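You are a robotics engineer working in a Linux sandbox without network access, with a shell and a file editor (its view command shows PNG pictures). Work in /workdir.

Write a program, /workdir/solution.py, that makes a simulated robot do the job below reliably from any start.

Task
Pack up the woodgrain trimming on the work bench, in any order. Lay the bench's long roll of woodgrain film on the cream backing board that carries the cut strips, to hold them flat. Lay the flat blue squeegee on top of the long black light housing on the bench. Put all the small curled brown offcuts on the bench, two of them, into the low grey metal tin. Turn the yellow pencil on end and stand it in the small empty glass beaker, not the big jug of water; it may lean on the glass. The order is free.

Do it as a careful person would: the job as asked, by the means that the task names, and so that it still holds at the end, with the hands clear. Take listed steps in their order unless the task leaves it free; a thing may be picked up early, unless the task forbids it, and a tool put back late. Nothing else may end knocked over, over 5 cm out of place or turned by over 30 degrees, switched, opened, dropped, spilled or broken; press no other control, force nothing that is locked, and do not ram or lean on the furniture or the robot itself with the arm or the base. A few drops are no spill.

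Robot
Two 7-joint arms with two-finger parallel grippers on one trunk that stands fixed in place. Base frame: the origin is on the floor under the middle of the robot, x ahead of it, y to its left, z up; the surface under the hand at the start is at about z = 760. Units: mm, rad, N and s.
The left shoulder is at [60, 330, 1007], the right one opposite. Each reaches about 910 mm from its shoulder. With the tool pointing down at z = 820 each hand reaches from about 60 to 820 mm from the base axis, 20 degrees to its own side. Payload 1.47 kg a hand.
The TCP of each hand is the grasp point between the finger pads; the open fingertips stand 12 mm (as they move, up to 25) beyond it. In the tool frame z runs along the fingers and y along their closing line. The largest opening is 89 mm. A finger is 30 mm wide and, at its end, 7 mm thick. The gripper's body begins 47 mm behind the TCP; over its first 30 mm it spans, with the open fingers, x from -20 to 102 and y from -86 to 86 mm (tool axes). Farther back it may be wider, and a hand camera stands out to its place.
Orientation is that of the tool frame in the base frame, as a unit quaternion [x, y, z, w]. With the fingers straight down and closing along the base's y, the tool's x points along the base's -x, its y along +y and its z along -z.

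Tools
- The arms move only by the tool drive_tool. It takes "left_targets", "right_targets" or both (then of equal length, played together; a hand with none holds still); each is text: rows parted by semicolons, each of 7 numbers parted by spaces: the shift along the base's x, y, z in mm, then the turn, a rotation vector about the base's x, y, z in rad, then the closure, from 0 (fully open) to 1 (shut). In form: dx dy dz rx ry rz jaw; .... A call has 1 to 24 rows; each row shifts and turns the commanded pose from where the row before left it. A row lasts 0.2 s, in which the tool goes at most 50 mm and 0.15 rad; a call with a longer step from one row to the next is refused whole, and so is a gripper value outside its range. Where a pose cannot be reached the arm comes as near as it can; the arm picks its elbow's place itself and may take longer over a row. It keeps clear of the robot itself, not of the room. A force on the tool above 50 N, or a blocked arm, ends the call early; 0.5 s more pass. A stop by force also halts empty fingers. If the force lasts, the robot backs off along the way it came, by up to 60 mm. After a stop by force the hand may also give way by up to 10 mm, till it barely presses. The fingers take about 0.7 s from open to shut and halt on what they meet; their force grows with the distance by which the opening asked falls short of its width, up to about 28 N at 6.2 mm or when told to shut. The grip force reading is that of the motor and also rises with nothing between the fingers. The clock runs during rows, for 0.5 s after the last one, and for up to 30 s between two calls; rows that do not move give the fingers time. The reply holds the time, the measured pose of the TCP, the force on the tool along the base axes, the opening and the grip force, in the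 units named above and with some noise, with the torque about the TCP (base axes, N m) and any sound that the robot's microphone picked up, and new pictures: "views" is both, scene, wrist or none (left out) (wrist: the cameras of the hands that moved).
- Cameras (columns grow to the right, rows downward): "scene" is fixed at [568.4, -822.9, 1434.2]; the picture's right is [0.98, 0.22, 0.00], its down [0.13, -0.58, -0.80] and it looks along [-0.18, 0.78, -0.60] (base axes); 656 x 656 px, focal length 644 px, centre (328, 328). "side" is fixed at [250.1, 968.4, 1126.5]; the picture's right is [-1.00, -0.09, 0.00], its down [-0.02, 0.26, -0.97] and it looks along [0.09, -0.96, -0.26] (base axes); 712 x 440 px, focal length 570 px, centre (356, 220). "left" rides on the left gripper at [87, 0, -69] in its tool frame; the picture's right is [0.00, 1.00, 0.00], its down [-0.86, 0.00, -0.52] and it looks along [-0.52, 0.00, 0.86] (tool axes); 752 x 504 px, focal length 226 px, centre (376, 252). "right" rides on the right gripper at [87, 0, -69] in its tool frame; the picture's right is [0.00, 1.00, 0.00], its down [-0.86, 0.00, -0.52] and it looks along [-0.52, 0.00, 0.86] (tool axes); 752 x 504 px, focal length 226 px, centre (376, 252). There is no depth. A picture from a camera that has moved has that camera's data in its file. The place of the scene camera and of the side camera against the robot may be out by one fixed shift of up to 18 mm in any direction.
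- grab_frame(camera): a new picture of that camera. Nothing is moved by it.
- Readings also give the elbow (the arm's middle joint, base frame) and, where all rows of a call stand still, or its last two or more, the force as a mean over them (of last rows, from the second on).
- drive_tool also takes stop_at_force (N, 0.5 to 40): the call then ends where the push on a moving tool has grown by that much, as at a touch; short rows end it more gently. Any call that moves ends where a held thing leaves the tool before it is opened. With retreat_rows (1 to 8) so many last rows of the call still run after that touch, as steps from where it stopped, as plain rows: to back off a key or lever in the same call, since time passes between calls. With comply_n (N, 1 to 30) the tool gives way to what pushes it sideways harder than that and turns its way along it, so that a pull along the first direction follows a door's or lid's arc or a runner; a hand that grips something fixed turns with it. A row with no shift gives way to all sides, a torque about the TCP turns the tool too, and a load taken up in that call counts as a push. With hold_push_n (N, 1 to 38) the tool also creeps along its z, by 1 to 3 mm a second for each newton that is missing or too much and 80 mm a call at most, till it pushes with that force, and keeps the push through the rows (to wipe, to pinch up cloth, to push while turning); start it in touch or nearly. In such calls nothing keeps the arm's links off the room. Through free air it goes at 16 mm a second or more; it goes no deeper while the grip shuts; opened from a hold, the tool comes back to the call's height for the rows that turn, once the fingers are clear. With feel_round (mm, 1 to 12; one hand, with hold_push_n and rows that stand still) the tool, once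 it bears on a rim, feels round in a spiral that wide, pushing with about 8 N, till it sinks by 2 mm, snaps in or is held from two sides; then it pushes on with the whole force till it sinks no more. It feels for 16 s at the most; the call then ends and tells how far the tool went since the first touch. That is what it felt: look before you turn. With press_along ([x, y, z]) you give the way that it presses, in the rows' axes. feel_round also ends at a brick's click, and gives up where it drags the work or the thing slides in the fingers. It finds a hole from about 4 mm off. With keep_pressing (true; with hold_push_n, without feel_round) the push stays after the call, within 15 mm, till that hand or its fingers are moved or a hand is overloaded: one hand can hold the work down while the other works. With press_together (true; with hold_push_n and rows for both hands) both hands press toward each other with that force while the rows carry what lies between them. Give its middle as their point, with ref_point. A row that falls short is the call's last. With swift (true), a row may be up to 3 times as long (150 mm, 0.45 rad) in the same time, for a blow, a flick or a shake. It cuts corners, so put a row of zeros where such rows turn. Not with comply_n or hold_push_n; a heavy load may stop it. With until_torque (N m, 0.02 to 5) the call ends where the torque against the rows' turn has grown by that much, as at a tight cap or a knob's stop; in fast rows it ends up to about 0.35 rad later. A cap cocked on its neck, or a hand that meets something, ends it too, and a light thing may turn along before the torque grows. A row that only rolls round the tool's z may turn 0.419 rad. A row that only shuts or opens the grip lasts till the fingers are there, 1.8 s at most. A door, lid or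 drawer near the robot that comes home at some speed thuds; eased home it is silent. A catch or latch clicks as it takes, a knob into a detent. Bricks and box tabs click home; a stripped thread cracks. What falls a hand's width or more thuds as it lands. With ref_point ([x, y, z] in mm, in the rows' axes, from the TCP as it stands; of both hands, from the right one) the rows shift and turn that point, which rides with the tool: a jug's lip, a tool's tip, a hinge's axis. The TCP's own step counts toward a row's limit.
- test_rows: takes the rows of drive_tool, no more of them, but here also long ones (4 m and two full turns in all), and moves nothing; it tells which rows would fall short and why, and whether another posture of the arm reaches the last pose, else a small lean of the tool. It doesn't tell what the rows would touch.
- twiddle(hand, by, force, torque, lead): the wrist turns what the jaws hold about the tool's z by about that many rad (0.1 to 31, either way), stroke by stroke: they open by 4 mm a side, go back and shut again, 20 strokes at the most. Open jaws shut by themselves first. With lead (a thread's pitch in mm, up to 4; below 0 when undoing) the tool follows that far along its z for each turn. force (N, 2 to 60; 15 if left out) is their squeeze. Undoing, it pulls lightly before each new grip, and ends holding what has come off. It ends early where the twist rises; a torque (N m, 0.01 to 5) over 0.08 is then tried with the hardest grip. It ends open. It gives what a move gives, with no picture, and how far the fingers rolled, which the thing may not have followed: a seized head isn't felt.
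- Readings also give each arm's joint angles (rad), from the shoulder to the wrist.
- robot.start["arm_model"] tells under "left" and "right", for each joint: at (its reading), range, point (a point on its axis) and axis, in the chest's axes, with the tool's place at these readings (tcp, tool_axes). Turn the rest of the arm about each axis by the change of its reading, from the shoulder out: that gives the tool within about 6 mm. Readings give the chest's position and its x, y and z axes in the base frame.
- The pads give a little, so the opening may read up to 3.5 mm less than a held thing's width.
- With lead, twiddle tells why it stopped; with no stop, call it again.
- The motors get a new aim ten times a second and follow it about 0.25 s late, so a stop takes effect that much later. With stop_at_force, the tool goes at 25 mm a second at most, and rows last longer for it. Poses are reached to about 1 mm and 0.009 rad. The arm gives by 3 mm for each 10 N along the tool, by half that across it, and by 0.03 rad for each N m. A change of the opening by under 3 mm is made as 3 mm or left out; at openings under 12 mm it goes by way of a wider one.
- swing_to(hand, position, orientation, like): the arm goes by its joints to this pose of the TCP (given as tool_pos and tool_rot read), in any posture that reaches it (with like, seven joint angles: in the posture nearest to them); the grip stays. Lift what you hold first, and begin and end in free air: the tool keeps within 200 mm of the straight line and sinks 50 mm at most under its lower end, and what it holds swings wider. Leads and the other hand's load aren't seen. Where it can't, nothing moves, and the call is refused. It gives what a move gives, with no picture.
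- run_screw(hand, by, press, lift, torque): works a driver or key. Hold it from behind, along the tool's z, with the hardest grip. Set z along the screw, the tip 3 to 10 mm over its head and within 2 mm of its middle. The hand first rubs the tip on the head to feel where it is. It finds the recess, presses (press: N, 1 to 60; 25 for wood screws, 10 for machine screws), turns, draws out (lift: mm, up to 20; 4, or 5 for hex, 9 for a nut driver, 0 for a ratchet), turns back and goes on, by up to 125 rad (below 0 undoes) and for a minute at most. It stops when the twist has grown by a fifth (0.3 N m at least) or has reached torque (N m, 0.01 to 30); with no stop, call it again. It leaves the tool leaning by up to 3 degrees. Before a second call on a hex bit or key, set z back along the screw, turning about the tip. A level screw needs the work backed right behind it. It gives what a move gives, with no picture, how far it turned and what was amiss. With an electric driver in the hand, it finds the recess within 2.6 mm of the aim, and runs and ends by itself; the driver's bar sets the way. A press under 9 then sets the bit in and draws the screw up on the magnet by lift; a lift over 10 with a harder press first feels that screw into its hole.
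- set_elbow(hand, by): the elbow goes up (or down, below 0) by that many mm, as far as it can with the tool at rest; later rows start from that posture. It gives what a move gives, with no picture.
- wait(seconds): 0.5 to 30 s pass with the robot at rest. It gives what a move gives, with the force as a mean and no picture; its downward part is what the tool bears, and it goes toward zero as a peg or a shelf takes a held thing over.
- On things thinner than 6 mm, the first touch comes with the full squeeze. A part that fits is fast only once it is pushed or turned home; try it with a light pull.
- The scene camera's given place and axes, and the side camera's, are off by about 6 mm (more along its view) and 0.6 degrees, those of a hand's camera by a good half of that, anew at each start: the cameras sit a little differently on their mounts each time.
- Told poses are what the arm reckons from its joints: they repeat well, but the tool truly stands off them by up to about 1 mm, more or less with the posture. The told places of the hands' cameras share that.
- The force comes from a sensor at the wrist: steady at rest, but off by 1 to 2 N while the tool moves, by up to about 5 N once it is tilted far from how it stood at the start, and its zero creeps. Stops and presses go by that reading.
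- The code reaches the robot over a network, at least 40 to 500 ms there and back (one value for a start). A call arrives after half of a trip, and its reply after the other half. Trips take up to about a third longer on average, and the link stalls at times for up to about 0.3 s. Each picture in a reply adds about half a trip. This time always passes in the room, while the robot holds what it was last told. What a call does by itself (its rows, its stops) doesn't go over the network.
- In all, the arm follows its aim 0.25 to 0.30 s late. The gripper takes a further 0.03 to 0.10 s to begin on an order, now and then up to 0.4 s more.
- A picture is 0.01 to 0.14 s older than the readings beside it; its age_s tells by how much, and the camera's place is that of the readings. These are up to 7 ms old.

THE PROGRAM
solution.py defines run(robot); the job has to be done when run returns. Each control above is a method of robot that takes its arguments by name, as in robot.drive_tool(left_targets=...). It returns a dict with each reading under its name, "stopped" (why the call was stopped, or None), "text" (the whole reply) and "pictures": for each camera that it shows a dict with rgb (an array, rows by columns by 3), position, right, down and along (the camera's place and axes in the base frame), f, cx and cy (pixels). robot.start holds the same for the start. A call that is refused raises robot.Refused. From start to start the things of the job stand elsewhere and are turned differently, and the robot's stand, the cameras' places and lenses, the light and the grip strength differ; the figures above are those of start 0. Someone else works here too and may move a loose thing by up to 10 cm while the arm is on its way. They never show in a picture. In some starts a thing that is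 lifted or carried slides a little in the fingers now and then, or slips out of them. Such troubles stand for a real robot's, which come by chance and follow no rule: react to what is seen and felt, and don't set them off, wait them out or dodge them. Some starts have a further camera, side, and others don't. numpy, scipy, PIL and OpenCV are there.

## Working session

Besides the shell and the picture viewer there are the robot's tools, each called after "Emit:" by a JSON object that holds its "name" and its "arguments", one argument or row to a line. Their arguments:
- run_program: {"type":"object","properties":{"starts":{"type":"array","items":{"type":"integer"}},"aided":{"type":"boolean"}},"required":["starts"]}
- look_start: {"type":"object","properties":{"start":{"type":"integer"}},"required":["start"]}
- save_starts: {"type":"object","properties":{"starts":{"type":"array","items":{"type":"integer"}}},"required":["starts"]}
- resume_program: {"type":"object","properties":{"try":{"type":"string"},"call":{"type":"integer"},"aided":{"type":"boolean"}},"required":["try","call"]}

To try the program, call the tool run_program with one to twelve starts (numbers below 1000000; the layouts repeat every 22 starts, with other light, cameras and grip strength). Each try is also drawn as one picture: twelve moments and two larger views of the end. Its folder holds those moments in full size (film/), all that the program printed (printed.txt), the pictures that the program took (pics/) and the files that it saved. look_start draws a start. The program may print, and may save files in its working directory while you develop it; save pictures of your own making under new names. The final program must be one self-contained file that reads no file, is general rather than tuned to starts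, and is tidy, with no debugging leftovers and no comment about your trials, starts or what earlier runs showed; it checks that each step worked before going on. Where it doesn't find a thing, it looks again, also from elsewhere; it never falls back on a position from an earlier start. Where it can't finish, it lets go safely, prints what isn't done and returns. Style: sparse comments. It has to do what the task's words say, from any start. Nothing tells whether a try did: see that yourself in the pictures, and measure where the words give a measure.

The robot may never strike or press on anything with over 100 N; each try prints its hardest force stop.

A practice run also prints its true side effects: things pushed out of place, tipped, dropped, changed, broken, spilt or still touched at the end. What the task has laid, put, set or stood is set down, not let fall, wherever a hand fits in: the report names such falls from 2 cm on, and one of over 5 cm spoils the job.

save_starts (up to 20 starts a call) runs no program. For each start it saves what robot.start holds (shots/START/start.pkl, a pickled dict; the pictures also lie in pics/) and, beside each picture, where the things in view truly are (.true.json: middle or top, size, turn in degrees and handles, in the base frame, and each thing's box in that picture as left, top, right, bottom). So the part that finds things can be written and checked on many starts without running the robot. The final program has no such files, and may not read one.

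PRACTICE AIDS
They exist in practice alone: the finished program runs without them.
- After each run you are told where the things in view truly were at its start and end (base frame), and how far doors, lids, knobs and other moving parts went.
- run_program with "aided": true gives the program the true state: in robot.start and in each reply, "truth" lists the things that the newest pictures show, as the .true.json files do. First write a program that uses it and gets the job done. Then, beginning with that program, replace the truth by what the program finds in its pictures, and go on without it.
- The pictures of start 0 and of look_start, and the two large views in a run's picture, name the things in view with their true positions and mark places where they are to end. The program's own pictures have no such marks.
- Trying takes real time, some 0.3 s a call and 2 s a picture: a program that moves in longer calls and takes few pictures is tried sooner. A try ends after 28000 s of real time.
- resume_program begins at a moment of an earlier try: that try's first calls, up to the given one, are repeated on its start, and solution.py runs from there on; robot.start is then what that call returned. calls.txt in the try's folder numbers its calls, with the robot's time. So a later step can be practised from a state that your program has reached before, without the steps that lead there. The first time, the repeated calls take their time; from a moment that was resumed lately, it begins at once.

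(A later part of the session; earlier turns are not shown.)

```bash
cd /workdir; cat dev/src/c_arm.py dev/src/d_plan.py
```

```text
class Arm:
    def __init__(self, robot, name):
        self.robot, self.name = robot, name
        self.side = 1 if name == 'left' else -1
        start = robot.start
        self.shoulder = np.add(start['chest position'], start['arm_model'][name]['point'][1])
        self.mount = np.zeros(6)
        self.gap = FULL_GAP
        self.held = self.slipped = self.picked_at = None
        self.note(start)

    def note(self, reply):
        self.axes = Rotation.from_quat(reply[self.name + '_tool_rot']).as_matrix()
        heading = np.degrees(np.arctan2(self.axes[0, 1], -self.axes[1, 1]))
        tilt = np.degrees(np.arctan2(self.axes[2, 0], -self.axes[2, 2]))
        place = reply[self.name + '_tool_pos']
        wound = self.outward(place) + self.side * np.degrees(reply[self.name + '_joint angles'][6])
        self.pose = np.array([*place, wound + wrap(heading - wound), tilt])
        self.opening = reply[self.name + '_opening']
        self.force = np.array(reply[self.name + '_ft_force'])
        self.torque = np.array(reply[self.name + '_ft_torque'])

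    def outward(self, point):
        return bearing(np.asarray(point)[:2] - self.shoulder[:2])

    def unwound(self, pose):
        """The same pose, with the heading that the last joint can turn to."""
        outward = self.outward(pose)
        return np.array([*pose[:3], outward + wrap(pose[3] - outward), pose[4]])

    def wrist(self, pose):
        along = tool_axes(pose)[:, 2]
        behind = pose[:3] - 247 * along
        out = behind - self.shoulder
        out -= along * (out @ along)
        return behind - 76 * out / max(np.linalg.norm(out), 1e-6)

    def above(self, pose):
        """The pose at travel height, drawn in toward the shoulder as far as the reach needs."""
        high = at_height(pose, TRAVEL_Z)
        high[:3] -= max(np.linalg.norm(self.wrist(high) - self.shoulder) - 590, 0) * direction(self.outward(pose))
        return high

    def strain(self, pose):
        """A cost that grows as the arm nears the ends of its reach or of its last joint."""
        span = np.linalg.norm(self.wrist(pose) - self.shoulder)
        if not 150 < span < 636:
            return np.inf
        twist = abs(pose[3] - self.outward(pose))
        return (max(span - 600, 0) + max(220 - span, 0)) / 3 + max(twist - 100, 0) / 4

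    def rows(self, poses):
        place, axes, rows = self.pose[:3], self.axes, []
        for pose in poses:
            turn = Rotation.from_matrix(tool_axes(pose) @ axes.T).as_rotvec()
            values = [*(pose[:3] - place), *turn, 1 - self.gap / FULL_GAP]
            rows.append(' '.join(f'{value:.5f}' for value in values))
            place, axes = pose[:3], tool_axes(pose)
        return {self.name + '_targets': ';'.join(rows)}

    def reaches(self, path):
        for step in range(60, 400, 20):
            poses = np.vstack([between(a, b, step, step / 5) for a, b in zip([self.pose, *path], path)])
            if len(poses) <= 24:
                break
        try:
            return 'fall short' not in self.robot.test_rows(**self.rows(poses))['text']
        except self.robot.Refused:
            return False

    def drive(self, poses, **options):
        reply = self.robot.drive_tool(**self.rows(poses), **options)
        self.note(reply)
        if self.held and not self.grips(self.held):
            self.slipped, self.held = self.held, None
            raise Setback(f'the {self.slipped.kind} slipped out of the fingers')
        return reply['stopped']

    def grips(self, hold):
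        return self.opening > self.gap + 1 and abs(self.opening - hold.width) < 4.5

    def go(self, *path, step=40):
        for goal in path:
            while True:
                poses = between(self.pose, goal, step, step / 6)
                stopped = self.drive(poses[:24])
                miss = self.pose - poses[:24][-1]
                if stopped or np.linalg.norm(miss[:3]) > 8 or np.abs(miss[3:]).max() > 4:
                    raise Setback(f'the {self.name} arm did not arrive ({stopped})')
                if len(poses) <= 24:
                    break

    def swing(self, pose):
        """Go by the joints, into a posture with the elbow out that suits the whole bench."""
        outward = self.side * np.radians(self.outward(pose))
        out = np.interp(np.linalg.norm(pose[:2] - self.shoulder[:2]), [250, 650], [2.0, 0.7])
        twist = self.side * np.radians(pose[3]) - outward
        like = [-outward - out, 0.7, out * 0.8, 1.8, -0.5, 1.3, twist + 0.3]
        try:
            reply = self.robot.swing_to(
                hand=self.name, position=pose[:3].tolist(), like=np.clip(like, -3, 3).tolist(),
                orientation=Rotation.from_matrix(tool_axes(pose)).as_quat().tolist())
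        except self.robot.Refused:
            return self.go(pose)
        self.note(reply)
        if reply['stopped']:
            raise Setback(f"the {self.name} arm was stopped ({reply['stopped']})")

    def feel(self, goal, force):
        """Go slowly till the goal or a touch; returns how far above the goal it ends."""
        distance = np.linalg.norm(goal[:3] - self.pose[:3])
        self.drive(between(self.pose, goal, max(3, distance / 23), 5), stop_at_force=force)
        return self.pose[2] - goal[2]

    def grip(self, gap):
        self.gap = float(np.clip(gap, 0, FULL_GAP))
        self.drive([self.pose])

    def rest(self):
        self.note(self.robot.wait(seconds=0.5))

    def look(self):
        picture = self.robot.grab_frame(camera=self.name)['pictures'][self.name]
        parts = hand_parts(self.opening) + ([self.held.corners] if self.held else [])
        return View(picture, self.mount, [part @ self.axes.T + self.pose[:3] for part in parts])

    def spheres(self, pose, gap, load=None):
        """The hand, its wrist and its load as rows of x, y, z and radius."""
        tip = tip_reach(gap)
        parts = [(x, side * (gap / 2 + out), tip - back, radius)
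                 for side in (-1, 1) for x in (-11.5, -4, 4, 11.5)
                 for out, back, radius in ((3.5, 3.5, 3.5), (6, 22, 6.5), (7, 40, 8))]
        parts += [(0, side * y, z, radius) for side in (-1, 1)
                  for y, z, radius in ((gap / 3 + 38, -52, 17), (22, -75, 30), (12, -115, 36))]
        parts += [(-40, 0, -104, 28), (87, 0, -72, 24), (55, 0, -108, 18),
                  (0, 0, -155, 45), (0, 0, -205, 55)]
        parts = np.vstack([parts, load]) if load is not None else np.array(parts)
        parts[:, :3] = parts[:, :3] @ tool_axes(pose).T + pose[:3]
        return np.vstack([parts, [*self.wrist(pose), 60]])


def clearance(spheres, things):
    gaps = [(thing.distance(spheres[:, :3]) - spheres[:, 3]).min() for thing in things]
    return min(gaps, default=np.inf)


@dataclass
class Hold:
    """How a thing sits in the hand: its size along and between the fingers, its middle in the
    tool frame, and the tool's tilt at which it lies level."""
    kind: str
    length: float
    width: float
    height: float
    middle: np.ndarray
    tilt: float

    def point(self, along, up=0.0):
        cos, sin = np.cos(np.radians(self.tilt)), np.sin(np.radians(self.tilt))
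        return self.middle + along * np.array([cos, 0, sin]) + up * np.array([sin, 0, -cos])

    @property
    def foot(self):
        return self.point(0, -self.height / 2)

    @property
    def corners(self):
        return np.array([self.point(along * self.length, up * self.height) + [0, across * self.width, 0]
                         for along, across, up in itertools.product((-0.5, 0.5), repeat=3)])

    @property
    def spheres(self):
        ahead, aside = (self.length - self.height) / 2, (self.width - self.height) / 2
        return np.array([[*(self.point(along) + [0, across, 0]), self.height / 2]
                         for along in np.linspace(-ahead, ahead, 2 + int(self.length / 30))
                         for across in {-aside, 0, aside}])


# Ways to take each thing, as (cost, value): the tool's turn from the thing's long axis, its tilt,
# how far behind the middle it grips, and how much wider than the thing the fingers come down.
TURNS = {kind: [(0, 0), (0, 180)] for kind in HOME}
TURNS['offcut'] += [(40, 90), (40, 270)]
TILTS = {'roll': [(0, 0)],
         'squeegee': [(0, 0), (8, 15), (14, 25), (22, 35), (36, 45)],
         'offcut': [(0, 0), (25, 20), (25, -15)],
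         'pencil': [(0, 32), (8, 45), (12, 18)]}
GRIP_POINTS = {'roll': [(0, 0), (20, 20), (20, -20)],
               'squeegee': [(0, 0), (8, 12)],
               'offcut': [(0, 0), (10, 8), (10, -8)],
               'pencil': [(0, 52), (6, 64), (10, 38)]}
PLAYS = {'roll': [(0, 42)],
         'squeegee': [(0, 18.8), (25, 13)],
         'offcut': [(0, 27), (8, 12)],
         'pencil': [(0, 26), (8, 12)]}
TIP_HEIGHT = {'roll': 7.0, 'squeegee': 0.7, 'offcut': 1.5, 'pencil': 0.3}
HOVER = {'roll': 130, 'squeegee': 75, 'offcut': 70, 'pencil': 75}
SQUEEZE = {'roll': 8, 'squeegee': 8, 'offcut': 3, 'pencil': 8}
LET_GO = {'roll': 46, 'squeegee': 18.8, 'offcut': 7, 'pencil': 18}
SET_DOWN_FORCE = {'roll': 10, 'squeegee': 4, 'offcut': 3, 'pencil': 3}
LIFT = {'roll': 45, 'squeegee': 30, 'offcut': 28, 'pencil': 22}
MARGIN_ON_THE_WAY = {'roll': 11, 'squeegee': 16, 'offcut': 11, 'pencil': 11}
PENCIL_LEAN = 16.0


@dataclass
class Grasp:
    arm: Arm
    thing: Thing
    turn: float
    tilt: float
    behind: float
    play: float
    floor: float = 0.0

    def __post_init__(self):
        self.heading = self.arm.unwound([*self.thing.foot, self.thing.yaw + self.turn, 0])[3]
        length, width, height = SIZE[self.thing.shape]
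        self.size = (width, length, height) if self.turn % 180 else (length, width, height)
        self.gap = self.size[1] + self.play
        self.style = self.thing.kind, self.arm.name, self.tilt, round(self.heading / 90)

    @property
    def pose(self):
        """The tool's pose for gripping the thing where it was last seen."""
        thing = self.thing
        heading = self.heading + wrap(thing.yaw + self.turn - self.heading, 180)
        corner = np.array([-np.sign(self.tilt) * PAD_HALF, 0, tip_reach(self.size[1])])
        patch = 2 / np.tan(np.radians(self.tilt)) if self.tilt else 0
        target = thing.foot - (self.behind + patch) * direction(heading)
        target[2] = max(target[2] + TIP_HEIGHT[thing.kind], self.floor)
        return pose_for(corner, target, heading, self.tilt)

    @property
    def hold(self):
        pose, middle = self.pose, self.thing.world([0, 0, self.size[2] / 2])
        return Hold(self.thing.kind, *self.size, (middle - pose[:3]) @ tool_axes(pose), self.tilt)


@dataclass
class Drop:
    cost: float
    pose: np.ndarray
    hover: np.ndarray


def drops(arm, hold, home, others):
    """Poses from which the held thing can be let go on or in its home, clear of the others."""
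    outward = arm.outward(home.foot)
    found = []

    def add(cost, point, target, heading, tilt, rise):
        pose = arm.unwound(pose_for(point, target, heading, tilt))
        hover = raised(pose, rise)
        cost += max(arm.strain(pose), arm.strain(hover))
        if np.isfinite(cost):
            room = clearance(arm.spheres(pose, hold.width + LET_GO[hold.kind], hold.spheres), others)
            if room > 0:
                found.append(Drop(cost + 2 * max(12 - room, 0), pose, hover))

    if home.kind == 'board':
        for flip in (0, 180):
            add(0, hold.foot, home.world([0, 0, SIZE['board'][2]]), home.yaw + flip, hold.tilt, 41)
    elif home.kind == 'housing':
        across = outward + wrap(home.yaw + 90 - outward, 180)
        turns = [(0, across - 90), (0, across + 90), (3, across), (5, outward)]
        for along, (cost, heading) in itertools.product((0, 40, -40, 80, -80, 125, -125), turns):
            target = home.world([along, 0, SIZE['housing'][2]])
            add(cost + abs(along) / 6, hold.foot, target, heading, hold.tilt, 35)
    elif home.kind == 'tin':
        for tilt, turn in [(8, 0), (15, 0), (22, 0), *((0, turn) for turn in range(-90, 91, 30))]:
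            slope = np.tan(np.radians(tilt))
            floor = 5 + 40 * slope
            corner = np.array([-PAD_HALF, 0, tip_reach(hold.width)])
            target = home.foot + [0, 0, floor] + (18 * slope - PAD_HALF) * direction(outward + turn)
            add(tilt + abs(turn) / 30, corner, target, outward + turn, tilt, 68 - floor)
    elif home.kind == 'beaker':
        middle = bearing(np.array([420.0, 60.0]) - home.foot[:2])
        for turn in (0, 25, -25, 50, -50):
            target = home.foot + [0, 0, 5] + 13 * direction(middle + turn)
            tip = hold.point(hold.length / 2)
            add(abs(turn) / 8, tip, target, middle + turn, hold.tilt - 90 + PENCIL_LEAN, 112)
    else:
        for heading in (0, 45, -45, 90, -90):
            add(abs(heading) / 10, hold.foot, home.foot, heading, hold.tilt, 25)
    return sorted(found, key=lambda drop: drop.cost)
```

```bash
cd /workdir; cat dev/src/e_job.py; cat dev/src/hooks.py 2>/dev/null || cat dev/hooks.py
```

```text
# Where the left hand looks from, as x, y and heading; the right hand's places are their mirror images.
STATIONS = ((330, 220, -170), (600, 40, -90), (350, 300, 0))
MORE_STATIONS = ((560, 330, -20), (400, 400, -90), (480, 60, -150))
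HOME_SLACK = {'housing': 20, 'tin': 12, 'beaker': 12}


class Job:
    def __init__(self, robot):
        self.robot = robot
        self.arms = [Arm(robot, 'left'), Arm(robot, 'right')]
        self.scene = Scene()
        self.tries = Counter()
        self.doubted = set()

    # Moving about

    def rise(self, arm):
        if arm.pose[2] < TRAVEL_Z - 15:
            straight_up = at_height(arm.pose, 900)
            if arm.pose[2] < 890 and np.isfinite(arm.strain(straight_up)):
                arm.go(straight_up, step=25)
            arm.go(arm.above(arm.pose))
        if arm.gap < FULL_GAP:
            arm.grip(FULL_GAP)

    def fly(self, arm, pose):
        """Bring the empty hand to a pose high over the bench, with the other arm out of its way."""
        for other in self.arms:
            if other is not arm and (other.pose[1] * other.side < 600 or other.pose[2] < 1060):
                self.rise(other)
                other.swing(np.array([300, 650 * other.side, 1080, 0, 0.0]))
        self.rise(arm)
        arm.swing(arm.unwound(pose))

    # Looking

    def tour(self, stations):
        views = []
        for arm in sorted(self.arms, key=lambda arm: abs(arm.pose[1])):
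            for x, y, heading in stations:
                self.fly(arm, np.array([x, 70 + y * arm.side, 1040, heading * arm.side, 0.0]))
                views.append(arm.look())
        return views

    def survey(self):
        scene = self.scene
        views = [] if scene.homes else [arm.look() for arm in self.arms]
        views += self.tour(STATIONS)
        scene.read(views)
        if scene.missing():
            scene.read(views + self.tour(MORE_STATIONS))
        if 'offcut' in scene.missing() and 'tin' in scene.homes:
            tin = scene.homes['tin']
            arm = self.arms[int(tin.y < 0)]
            heading = arm.outward(tin.foot)
            self.fly(arm, arm.above(np.array([*(tin.foot - 87 * direction(heading)), heading, 0])))
            brown = scene.brown_in_tin(arm.look())
            unseen = COUNT['offcut'] - sum(thing.kind == 'offcut' for thing in scene.loose)
            scene.in_tin = max(scene.in_tin, min(int(brown > 0.4) + int(brown > 2), unseen))

    def track(self, thing, arm, slack):
        """Look at the thing that is to be picked and note its place."""
        seen = self.scene.sight(thing, arm.look())
        if seen is None:
            raise Setback(f'the {thing.kind} is not where it was')
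        shift = seen.shift_from(thing)
        vars(thing).update(vars(seen))
        if shift > slack:
            raise (Setback if thing.kind in LONG else Moved)(f'the {thing.kind} has been moved')

    def confirm(self, home, view):
        """See that the home is still there. A survey made after a doubt counts more than one close view."""
        if home.kind in HOME_SLACK and home.kind not in self.doubted:
            seen = self.scene.sight(home, view)
            if seen is None or seen.shift_from(home) > HOME_SLACK[home.kind]:
                self.doubted.add(home.kind)
                raise Setback(f'the {home.kind} is not where it was')

    # Planning

    def obstacles(self, *left_out):
        return self.scene.others(self.scene.homes['board'], *left_out)

    def grasps(self, thing, home):
        """Ways to take the thing that are clear of its neighbours, cheapest first."""
        board, kind, found = self.scene.homes['board'], thing.kind, []
        others = [other for other in self.obstacles(thing) if other.top > thing.z + 1]
        for arm, *picked in itertools.product(self.arms, TURNS[kind], TILTS[kind], GRIP_POINTS[kind], PLAYS[kind]):
            costs, values = zip(*picked)
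            grasp, cost = Grasp(arm, thing, *values), sum(costs)
            if clearance(arm.spheres(grasp.pose, grasp.gap), [board]) < 0:
                grasp.floor, cost = board.top + 0.5, cost + 15
            pose = grasp.pose
            hover = raised(pose, HOVER[kind])
            cost += max(arm.strain(pose), arm.strain(hover))
            if not np.isfinite(cost):
                continue
            way = [pose, *between(hover, arm.above(pose), 30, 10)]
            room = clearance(np.vstack([arm.spheres(point, grasp.gap) for point in way]), others)
            ends = drops(arm, grasp.hold, home, self.obstacles(thing, home)) if room > 0 else []
            if ends:
                cost += 7 * max(8 - room, 0) + abs(arm.pose[1]) / 400
                cost += 30 * max(self.tries[grasp.style] - COUNT[kind], 0)
                cost += min(end.cost + abs(end.pose[3] - pose[3]) / 15 for end in ends)
                found.append((cost, grasp, ends))
        return [entry[1:] for entry in sorted(found, key=lambda entry: entry[0])]

    def choose(self, thing, home):
        """The best grasp whose whole way the arm can go; leaves that arm above the thing."""
        tested = set()
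        for grasp, ends in self.grasps(thing, home):
            arm, pose = grasp.arm, grasp.pose
            if grasp.style in tested:
                continue
            tested.add(grasp.style)
            if np.abs(arm.above(pose) - arm.pose).max() > 3:
                self.fly(arm, arm.above(pose))
            there = [raised(pose, HOVER[thing.kind]), pose, raised(pose, 50)]
            if any(arm.reaches(there + [end.hover, end.pose]) for end in ends[:3]):
                return grasp
        return None

    def route(self, arm, hold, goal):
        """The lowest clear way for the held thing to the goal, bent round what is in between.
        It keeps over bare bench and away from the edge, so that a thing that slips can be taken again."""
        board, beaker = self.scene.homes['board'], self.scene.homes['beaker']
        others, best = self.scene.others(), (np.inf, None)
        sideways = direction(bearing(goal - arm.pose) + 90)
        far = np.linalg.norm(goal[:2] - arm.pose[:2]) > 150
        bends = (0, 70, -70, 140, -140) if far else (0,)
        for lift, bend, at_once in itertools.product(range(0, 200, 12), bends, (0, 1)):
            cost = lift * (1 + at_once) / 2 + abs(bend) / 6
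            if cost >= best[0]:
                continue
            first = raised(arm.pose, lift * at_once)
            last = at_height(goal, max(goal[2], arm.pose[2] + lift))
            path = [first, last]
            if bend:
                path.insert(1, (first + last) / 2 + [*(bend * sideways), 0, 0])
            poses = np.vstack([between(a, b, 20, 10) for a, b in zip(path, path[1:])])
            spheres = np.vstack([arm.spheres(pose, arm.opening, hold.spheres) for pose in poses])
            room = min(clearance(spheres, others), (spheres[:, 2] - spheres[:, 3]).min() - BENCH)
            if room < MARGIN_ON_THE_WAY[hold.kind] or not np.isfinite(max(arm.strain(pose) for pose in path)):
                continue
            cost += 100 * np.mean(ramp(poses[:, 0] - self.scene.bench[0][0], 160, 30))
            if hold.kind in ('offcut', 'pencil'):
                cost += 150 * np.mean(board.outside(poses[:, :3]) < 30)
            if hold.kind == 'pencil':  # pass well above the beaker, which may no longer stand where it was seen
                low = spheres[spheres[:, 2] - spheres[:, 3] < beaker.top + 5, :3]
                cost += 120 * (beaker.outside(low) < 100).any()
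            if cost < best[0]:
                best = (cost, path[int(lift * at_once == 0):])
        return best[1]

    # Picking and placing

    def pick(self, grasp):
        arm, thing, kind = grasp.arm, grasp.thing, grasp.thing.kind
        self.track(thing, arm, 25)
        arm.grip(grasp.gap)
        for height, slack in ((HOVER[kind], 20), (grasp.size[2] + 14, 10)):
            arm.go(raised(grasp.pose, height), step=30)
            self.track(thing, arm, slack)
        pose, hold = grasp.pose, grasp.hold
        arm.go(raised(pose, hold.height + 4), step=10)
        arm.rest()
        force, torque = arm.force, arm.torque
        if arm.feel(pose, 4) > 4:
            raise Setback(f'the fingers met something above the {kind}')
        arm.grip(hold.width - SQUEEZE[kind])
        if not arm.grips(hold):
            arm.grip(grasp.gap)
            raise Setback(f'the fingers did not get hold of the {kind}')
        arm.held, arm.picked_at = hold, arm.pose
        self.scene.loose.remove(thing)
        arm.go(raised(arm.pose, LIFT[kind]), step=8)
        if kind == 'roll':
            arm.rest()
            weight, tipping = force[2] - arm.force[2], (arm.torque - torque) @ arm.axes[:, 1]
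            print('DBG torque', round(weight, 2), round(tipping, 2))
            if weight < 2.8 or abs(tipping) > 0.16:
                raise Setback('the roll is not held at its middle')

    def carry(self, arm, home):
        """Bring the held thing over its home, or the camera over the tin; returns where to let go."""
        ends = drops(arm, arm.held, home, self.obstacles(home))
        for drop in sorted(ends, key=lambda end: end.cost + abs(end.pose[3] - arm.pose[3]) / 15)[:10]:
            goal = drop.hover.copy()
            if home.kind == 'tin':
                goal[:3] -= 70 * direction(goal[3])
            path = self.route(arm, arm.held, goal)
            if path and arm.reaches(path + [at_height(drop.pose, path[-1][2]), drop.pose]):
                arm.go(*path, step=25)
                return drop.pose
        raise Setback(f'there is no way to the {home.kind}')

    def place(self, arm, home):
        hold, pose = arm.held, self.carry(arm, home)
        before = arm.look()
        self.confirm(home, before)
        lookout, over = arm.pose, at_height(pose, arm.pose[2])
        arm.go(over, step=20)
        deeper = 0 if home.kind in ROUND else 12
        height = arm.feel(raised(pose, -deeper), SET_DOWN_FORCE[hold.kind]) - deeper
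        print('DBG height', hold.kind, round(height, 1))
        if height > 28 or height < -9 and home.kind not in ROUND:
            raise Setback(f'the {hold.kind} does not come to rest at the {home.kind}')
        if home.kind == 'beaker':
            self.confirm(home, arm.look())
        laid = Thing(hold.kind, *(pose[:3] + tool_axes(pose) @ hold.foot)[:2], pose[3])
        self.release(arm, hold)
        if home.kind == 'tin':
            arm.go(over, lookout, step=25)
        self.check(laid, home, before, arm.look())

    def release(self, arm, hold):
        kind, arm.held, arm.slipped = hold.kind, None, None
        for play in (5, 9, 13) if kind == 'roll' else ():
            arm.grip(hold.width + play)
        arm.grip(hold.width + LET_GO[kind])
        arm.rest()
        away = arm.pose.copy()
        if kind == 'pencil' and away[4] < 0:
            away[:3] -= 60 * arm.axes[:, 2]
            arm.go(away, step=15)
        arm.go(raised(away, HOVER[kind]), step=15)

    def check(self, laid, home, before, view):
        """See that the thing just let go has stayed, and note it in the scene."""
        scene = self.scene
        if home.kind == 'tin':
            stayed = scene.brown_in_tin(view) > scene.brown_in_tin(before) + 0.15
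            scene.in_tin += int(stayed)
        elif home.kind == 'beaker':
            stayed = scene.find_stood([view])
            print('DBG stood', stayed and round(stayed.quality, 2))
            scene.placed += [stayed] if stayed else []
        else:
            scene.set_down.add(laid.kind)
            laid.z = scene.support(laid)
            stayed = scene.sight(laid, view)
            if stayed:
                scene.file(stayed)
        if not stayed:
            raise Setback(f'the {laid.kind} is not seen where it was let go')

    def withdraw(self, arm):
        """Put back what the hand holds and take the hand up. A slipped offcut may sit between the fingers."""
        hold = arm.held or arm.slipped
        if arm.held or hold and hold.kind == 'offcut':
            origin, arm.picked_at = arm.picked_at, None
            spheres = arm.spheres(arm.pose, arm.opening, hold.spheres)
            goal = raised(arm.pose, BENCH - (spheres[:, 2] - spheres[:, 3]).min())
            if origin is not None and (arm.held or not self.scene.has_room(arm.pose[:3])):
                if path := self.route(arm, hold, raised(origin, LIFT[hold.kind])):
                    arm.go(*path, step=25)
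                    goal = origin
            arm.feel(goal, SET_DOWN_FORCE[hold.kind])
            self.release(arm, hold)
        self.rise(arm)

    def step(self):
        """Put one loose thing away, or else where the other hand can take it; false if there is none to move."""
        scene = self.scene
        things = [thing for kind in HOME for thing in scene.loose
                  if thing.kind == kind and self.tries[kind] < COUNT[kind] + 6]
        moves = [(thing, scene.homes[HOME[thing.kind]]) for thing in things]
        moves += [(thing, spot) for thing in things for spot in scene.spots()
                  if thing.kind != 'roll' and not scene.at_home(thing) and np.hypot(*(thing.foot - spot.foot)[:2]) > 120]
        for thing, home in moves:
            grasp = self.choose(thing, home)
            if grasp:
                self.tries.update([thing.kind, grasp.style])
                self.pick(grasp)
                self.place(grasp.arm, home)
                return True
        return False

    def work(self):
        """Go on till a survey leaves nothing that can be done."""
        need_survey = True
        for _ in range(40):
            try:
                for arm in self.arms:
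                    self.withdraw(arm)
                if need_survey:
                    self.survey()
                moved = self.step()
                if need_survey and not moved:
                    return
                need_survey = not moved
            except (Setback, self.robot.Refused) as reason:
                print(f'Trying again: {reason}.')
                need_survey = not isinstance(reason, Moved)

    def finish(self):
        for arm in self.arms:
            for _ in range(3):
                try:
                    self.withdraw(arm)
                    break
                except (Setback, self.robot.Refused) as reason:
                    print(f'While clearing the {arm.name} hand: {reason}.')
        undone = self.scene.undone()
        for kind in undone:
            print(f'Not done: the {kind} is not seen set down at the {HOME[kind]}.')
        if not undone:
            print('Done: the roll, the squeegee, both offcuts and the pencil are put away.')


def run(robot):
    job = Job(robot)
    job.work()
    job.finish()

import pickle as _pk, time as _tm
NAMES={'roll of teak film':'roll','waxed backing board':'board','felt-edged squeegee':'squeegee','bare light housing':'housing','curled offcut':'offcut','scrap tin':'tin','pencil':'pencil','lab beaker':'beaker'}
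TRUTH={}
def to_thing(t):
    k=NAMES[t['name']]; x,y,_=t['centre']; yaw=t['yaw']
    if k=='offcut': yaw+=90
    if k=='roll':
        x+=5*np.sin(np.radians(yaw)); y-=5*np.cos(np.radians(yaw))
    return Thing(k,x,y,yaw,BENCH if t['foot_top_z'][0]<763 else t['foot_top_z'][0])
def truth_things():
    out=[]
    for key,t in TRUTH.items():
        th=to_thing(t); th.key=key; out.append(th)
    return out
class Spy:
    def __init__(s,r):
        s.r=r; s.start=r.start; s.Refused=r.Refused; s.last=r.start; s.pics=[]; s.n=0; s.t=0; s.f=open('trace.txt','w')
        s.absorb(r.start,'start',{})
    def absorb(s,r,name,kw):
        if 'time_s' in r: s.last=r; s.t=r['time_s']
        T=[t for t in (r.get('truth') or []) if t['name'] in NAMES]
        offs=[t for t in T if t['name']=='curled offcut']
        new={t['name']:t for t in T if t['name']!='curled offcut'}
        if len(offs)==2:
            if 'o0' in TRUTH and 'o1' in TRUTH:
                d=lambda a,b:np.linalg.norm(np.subtract(a['centre'],b['centre']))
                if min(d(offs[0],TRUTH['o1']),d(offs[1],TRUTH['o0']))<min(d(offs[0],TRUTH['o0']),d(offs[1],TRUTH['o1'])): offs=offs[::-1]
            new['o0'],new['o1']=offs
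        elif len(offs)==1:
            ks=[k for k in('o0','o1') if k in TRUTH]
            k=min(ks,key=lambda k:np.linalg.norm(np.subtract(TRUTH[k]['centre'],offs[0]['centre']))) if ks else 'o0'
            if ks and np.linalg.norm(np.subtract(TRUTH[k]['centre'],offs[0]['centre']))>2 and len(ks)==2:
                hp=[np.array(s.last[h+'_tool_pos']) for h in('left','right')]
                k=getattr(s,'moving',k)
            new[k]=offs[0]
        ch=''
        for k,t in new.items():
            o=TRUTH.get(k)
            if o is not None and (np.linalg.norm(np.subtract(o['centre'],t['centre']))>1.5 or abs(wrap(o['yaw']-t['yaw']))>1.5 or abs(o['tilt']-t['tilt'])>1.5):
                ch+=f" | {NAMES[t['name']]} {t['centre']} y{t['yaw']} t{t['tilt']}"
                if k in('o0','o1'): s.moving=k
                for hh in('left','right'):
                    rel=(np.array(t['centre'])-s.last[hh+'_tool_pos'])@Rotation.from_quat(s.last[hh+'_tool_rot']).as_matrix()
                    if np.linalg.norm(rel)<100: ch+=f' rel{np.round(rel).astype(int).tolist()}'
            TRUTH[k]=t
        h='left' if 'left_targets' in kw else 'right' if 'right_targets' in kw else kw.get('camera',kw.get('hand',''))
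        line=f'{s.n} {s.t:.1f} {name} {h}'
        if name in('drive_tool','swing_to'):
            R=Rotation.from_quat(r[h+'_tool_rot']).as_matrix()
            line+=f" {r[h+'_tool_pos']} h{np.degrees(np.arctan2(R[0,1],-R[1,1])):.0f} t{np.degrees(np.arctan2(R[2,0],-R[2,2])):.0f} o{r[h+'_opening']} F{r[h+'_ft_force']} T{r[h+'_ft_torque']} q{np.round(r[h+'_joint angles'],1).tolist()}"
            if r['stopped']: line+=' STOP '+r['stopped'][:150]
            extra=[k for k in r if 'sound' in k or 'micro' in k or 'heard' in k]
            for k in extra: line+=f' {k}: {r[k]}'
        if name=='test_rows': line+=' '+r['text'][:200]
        if name=='grab_frame': line+=f' pic{len(s.pics)}'
        print(line+ch,file=s.f,flush=True)
        for c,p in (r.get('pictures') or {}).items():
            if c in('left','right'):
                q=dict(p); q['rgb']=cv2.imencode('.png',p['rgb'],[cv2.IMWRITE_PNG_COMPRESSION,1])[1]
                s.pics.append(dict(cam=c,pic=q,call=s.n,t=s.t,truth=r.get('truth'),known=dict(TRUTH),pos=s.last[c+'_tool_pos'],rot=s.last[c+'_tool_rot'],opening=s.last[c+'_opening']))
    def __getattr__(s,name):
        def f(**kw):
            s.n+=1
            try: r=getattr(s.r,name)(**kw)
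            except s.Refused as e:
                print(f'{s.n} REFUSED {name} {str(e)[:200]}',file=s.f,flush=True); raise
            s.absorb(r,name,kw); return r
        return f
_read=Scene.read
def _r(s,views):
    _read(s,views); print('DBG read',' '.join(f"{t.shape[:3].upper() if t in s.placed else t.shape[:2]}({t.x:.0f},{t.y:.0f},{t.yaw:.0f} q{t.quality*100:.0f})" for t in s.others()))
Scene.read=_r
_sight=Scene.sight
def _s(s,thing,view):
    t=_sight(s,thing,view); print('DBG sight',thing.shape,t and f'({t.x:.0f},{t.y:.0f},{t.yaw:.0f} q{t.quality*100:.0f}) shift {t.shift_from(thing):.1f}'); return t
Scene.sight=_s
_run=run
_print=print
def run(robot):
    spy=Spy(robot)
    def p(*a,**k):
        if 'file' in k: return _print(*a,**k)
        if not str(a[0]).startswith('DBG'): _print(*a)
        _print('#',*a,file=spy.f,flush=True)
    globals()['print']=p
    try: _run(spy)
    finally: _pk.dump(spy.pics,open('pics.pkl','wb'))
```

Emit:
{"name": "resume_program", "arguments": {
  "try": "015_start46",
  "call": 120
}}

```text
start 46: the program ran to its end; ended at 448 s after 152 calls; force stops 0; side effects: none; picture: runs/016_start46/film.png
truly, at the start (base frame, mm): roll of teak film middle [414.0, 120.0, 794.0], turned -90.0 degrees; waxed backing board middle [550.0, 70.0, 762.0], turned -90.0 degrees; felt-edged squeegee middle [412.0, 527.0, 768.0], turned -10.0 degrees; bare light housing middle [819.0, 29.0, 785.0], turned 71.0 degrees; curled offcut middle [370.0, 383.0, 768.0], turned 21.0 degrees; scrap tin middle [389.0, -364.0, 785.0], turned -56.0 degrees; curled offcut middle [283.0, 262.0, 768.0], turned -56.0 degrees; pencil middle [325.0, -43.0, 764.0], turned 56.0 degrees; lab beaker middle [242.0, -252.0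, 807.0], turned 29.0 degrees; short woodgrain strip middle [518.0, 207.0, 764.0], turned -90.0 degrees; short woodgrain strip middle [518.0, -67.0, 764.0], turned -90.0 degrees; narrow woodgrain strip middle [487.0, 70.0, 764.0], turned -90.0 degrees; long woodgrain strip middle [552.0, 70.0, 764.0], turned -90.0 degrees; wide woodgrain strip middle [598.0, 70.0, 764.0], turned -90.0 degrees; yellow duster middle [575.0, 476.0, 761.0], its own corners [[469.0, 576.0, 761.0], [471.0, 382.0, 762.0], [668.0, 383.0, 764.0], [667.0, 577.0, 762.0]], 100% lying open; sponge middle [730.0, 400.0, 776.0]
truly, at the end (base frame, mm): roll of teak film middle [551.0, 82.0, 800.0], turned -90.0 degrees; waxed backing board middle [550.0, 70.0, 762.0], turned -90.0 degrees; felt-edged squeegee middle [818.0, 30.0, 817.0], turned -19.0 degrees; bare light housing middle [819.0, 29.0, 785.0], turned 71.0 degrees; curled offcut middle [388.0, -379.0, 772.0], turned 28.0 degrees; scrap tin middle [389.0, -364.0, 785.0], turned -56.0 degrees; curled offcut middle [407.0, -358.0, 772.0], turned -62.0 degrees; pencil middle [228.0, -259.0, 836.0], turned 30.0 degrees; lab beaker middle [242.0, -252.0, 807.0], turned 29.0 degrees; short woodgrain strip middle [518.0, -67.0, 764.0], turned -90.0 degrees; teaspoon middle [550.0, -390.0, 767.0], turned -12.0 degrees; measuring jug middle [550.0, -525.0, 832.0], turned -90.0 degrees; narrow woodgrain strip middle [487.0, 70.0, 764.0], turned -90.0 degrees
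truly, parts that move: glass cleaner trigger turns from 0 (shut) to 20 (open) degrees: -0 at the start, -0 to -0 on the way, -0 at the end; conditioner pump slides from 0 (shut) to 13 (open) mm: -0 at the start, -0 to -0 on the way, -0 at the end
Done: the roll, the squeegee, both offcuts and the pencil are put away.
```

Emit:
{"name": "resume_program", "arguments": {
  "try": "015_start45",
  "call": 56
}}

```text
start 45: the program ran to its end; ended at 803 s after 333 calls; force stops 0; side effects: none; picture: runs/017_start45/film.png
truly, at the start (base frame, mm): roll of teak film middle [414.0, 120.0, 794.0], turned -90.0 degrees; waxed backing board middle [550.0, 70.0, 762.0], turned -90.0 degrees; felt-edged squeegee middle [274.0, 351.0, 768.0], turned 81.0 degrees; bare light housing middle [791.0, 30.0, 785.0], turned 109.0 degrees; curled offcut middle [340.0, 118.0, 768.0], turned 92.0 degrees; scrap tin middle [273.0, -270.0, 785.0], turned 11.0 degrees; curled offcut middle [264.0, 145.0, 768.0], turned -71.0 degrees; pencil middle [322.0, -7.0, 764.0], turned -124.0 degrees; lab beaker middle [408.0, -281.0, 807.0], turned -103.0 degrees; short woodgrain strip middle [518.0, 207.0, 764.0], turned -90.0 degrees; narrow woodgrain strip middle [487.0, 70.0, 764.0], turned -90.0 degrees; long woodgrain strip middle [552.0, 70.0, 764.0], turned -90.0 degrees; short woodgrain strip middle [518.0, -67.0, 764.0], turned -90.0 degrees; wide woodgrain strip middle [598.0, 70.0, 764.0], turned -90.0 degrees; yellow duster middle [575.0, 476.0, 761.0], its own corners [[469.0, 576.0, 761.0], [471.0, 382.0, 762.0], [668.0, 383.0, 764.0], [667.0, 577.0, 762.0]], 100% lying open
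truly, at the end (base frame, mm): roll of teak film middle [421.0, 120.0, 780.0], turned -91.0 degrees; waxed backing board middle [550.0, 70.0, 762.0], turned -90.0 degrees; felt-edged squeegee middle [791.0, 28.0, 817.0], turned 19.0 degrees; bare light housing middle [791.0, 30.0, 785.0], turned 109.0 degrees; curled offcut middle [270.0, -273.0, 772.0], turned 110.0 degrees; scrap tin middle [273.0, -270.0, 785.0], turned 11.0 degrees; curled offcut middle [287.0, -294.0, 780.0], turned -153.0 degrees; pencil middle [404.0, -300.0, 839.0], turned -113.0 degrees; lab beaker middle [408.0, -281.0, 807.0], turned -103.0 degrees; short woodgrain strip middle [518.0, -67.0, 764.0], turned -90.0 degrees; teaspoon middle [550.0, -390.0, 767.0], turned -12.0 degrees; measuring jug middle [550.0, -525.0, 832.0], turned -90.0 degrees; narrow woodgrain strip middle [487.0, 70.0, 764.0], turned -90.0 degrees
truly, parts that move: kitchen scale tare button slides from 0 (shut) to 2 (open) mm: -0 at the start, -0 to -0 on the way, -0 at the end
Trying again: the fingers did not get hold of the roll.
Trying again: the roll has been moved.
Trying again: the fingers did not get hold of the roll.
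Trying again: the fingers did not get hold of the roll.
Trying again: the fingers did not get hold of the roll.
Trying again: the fingers did not get hold of the roll.
Trying again: the fingers did not get hold of the roll.
Not done: the roll is not seen set down at the board.
```

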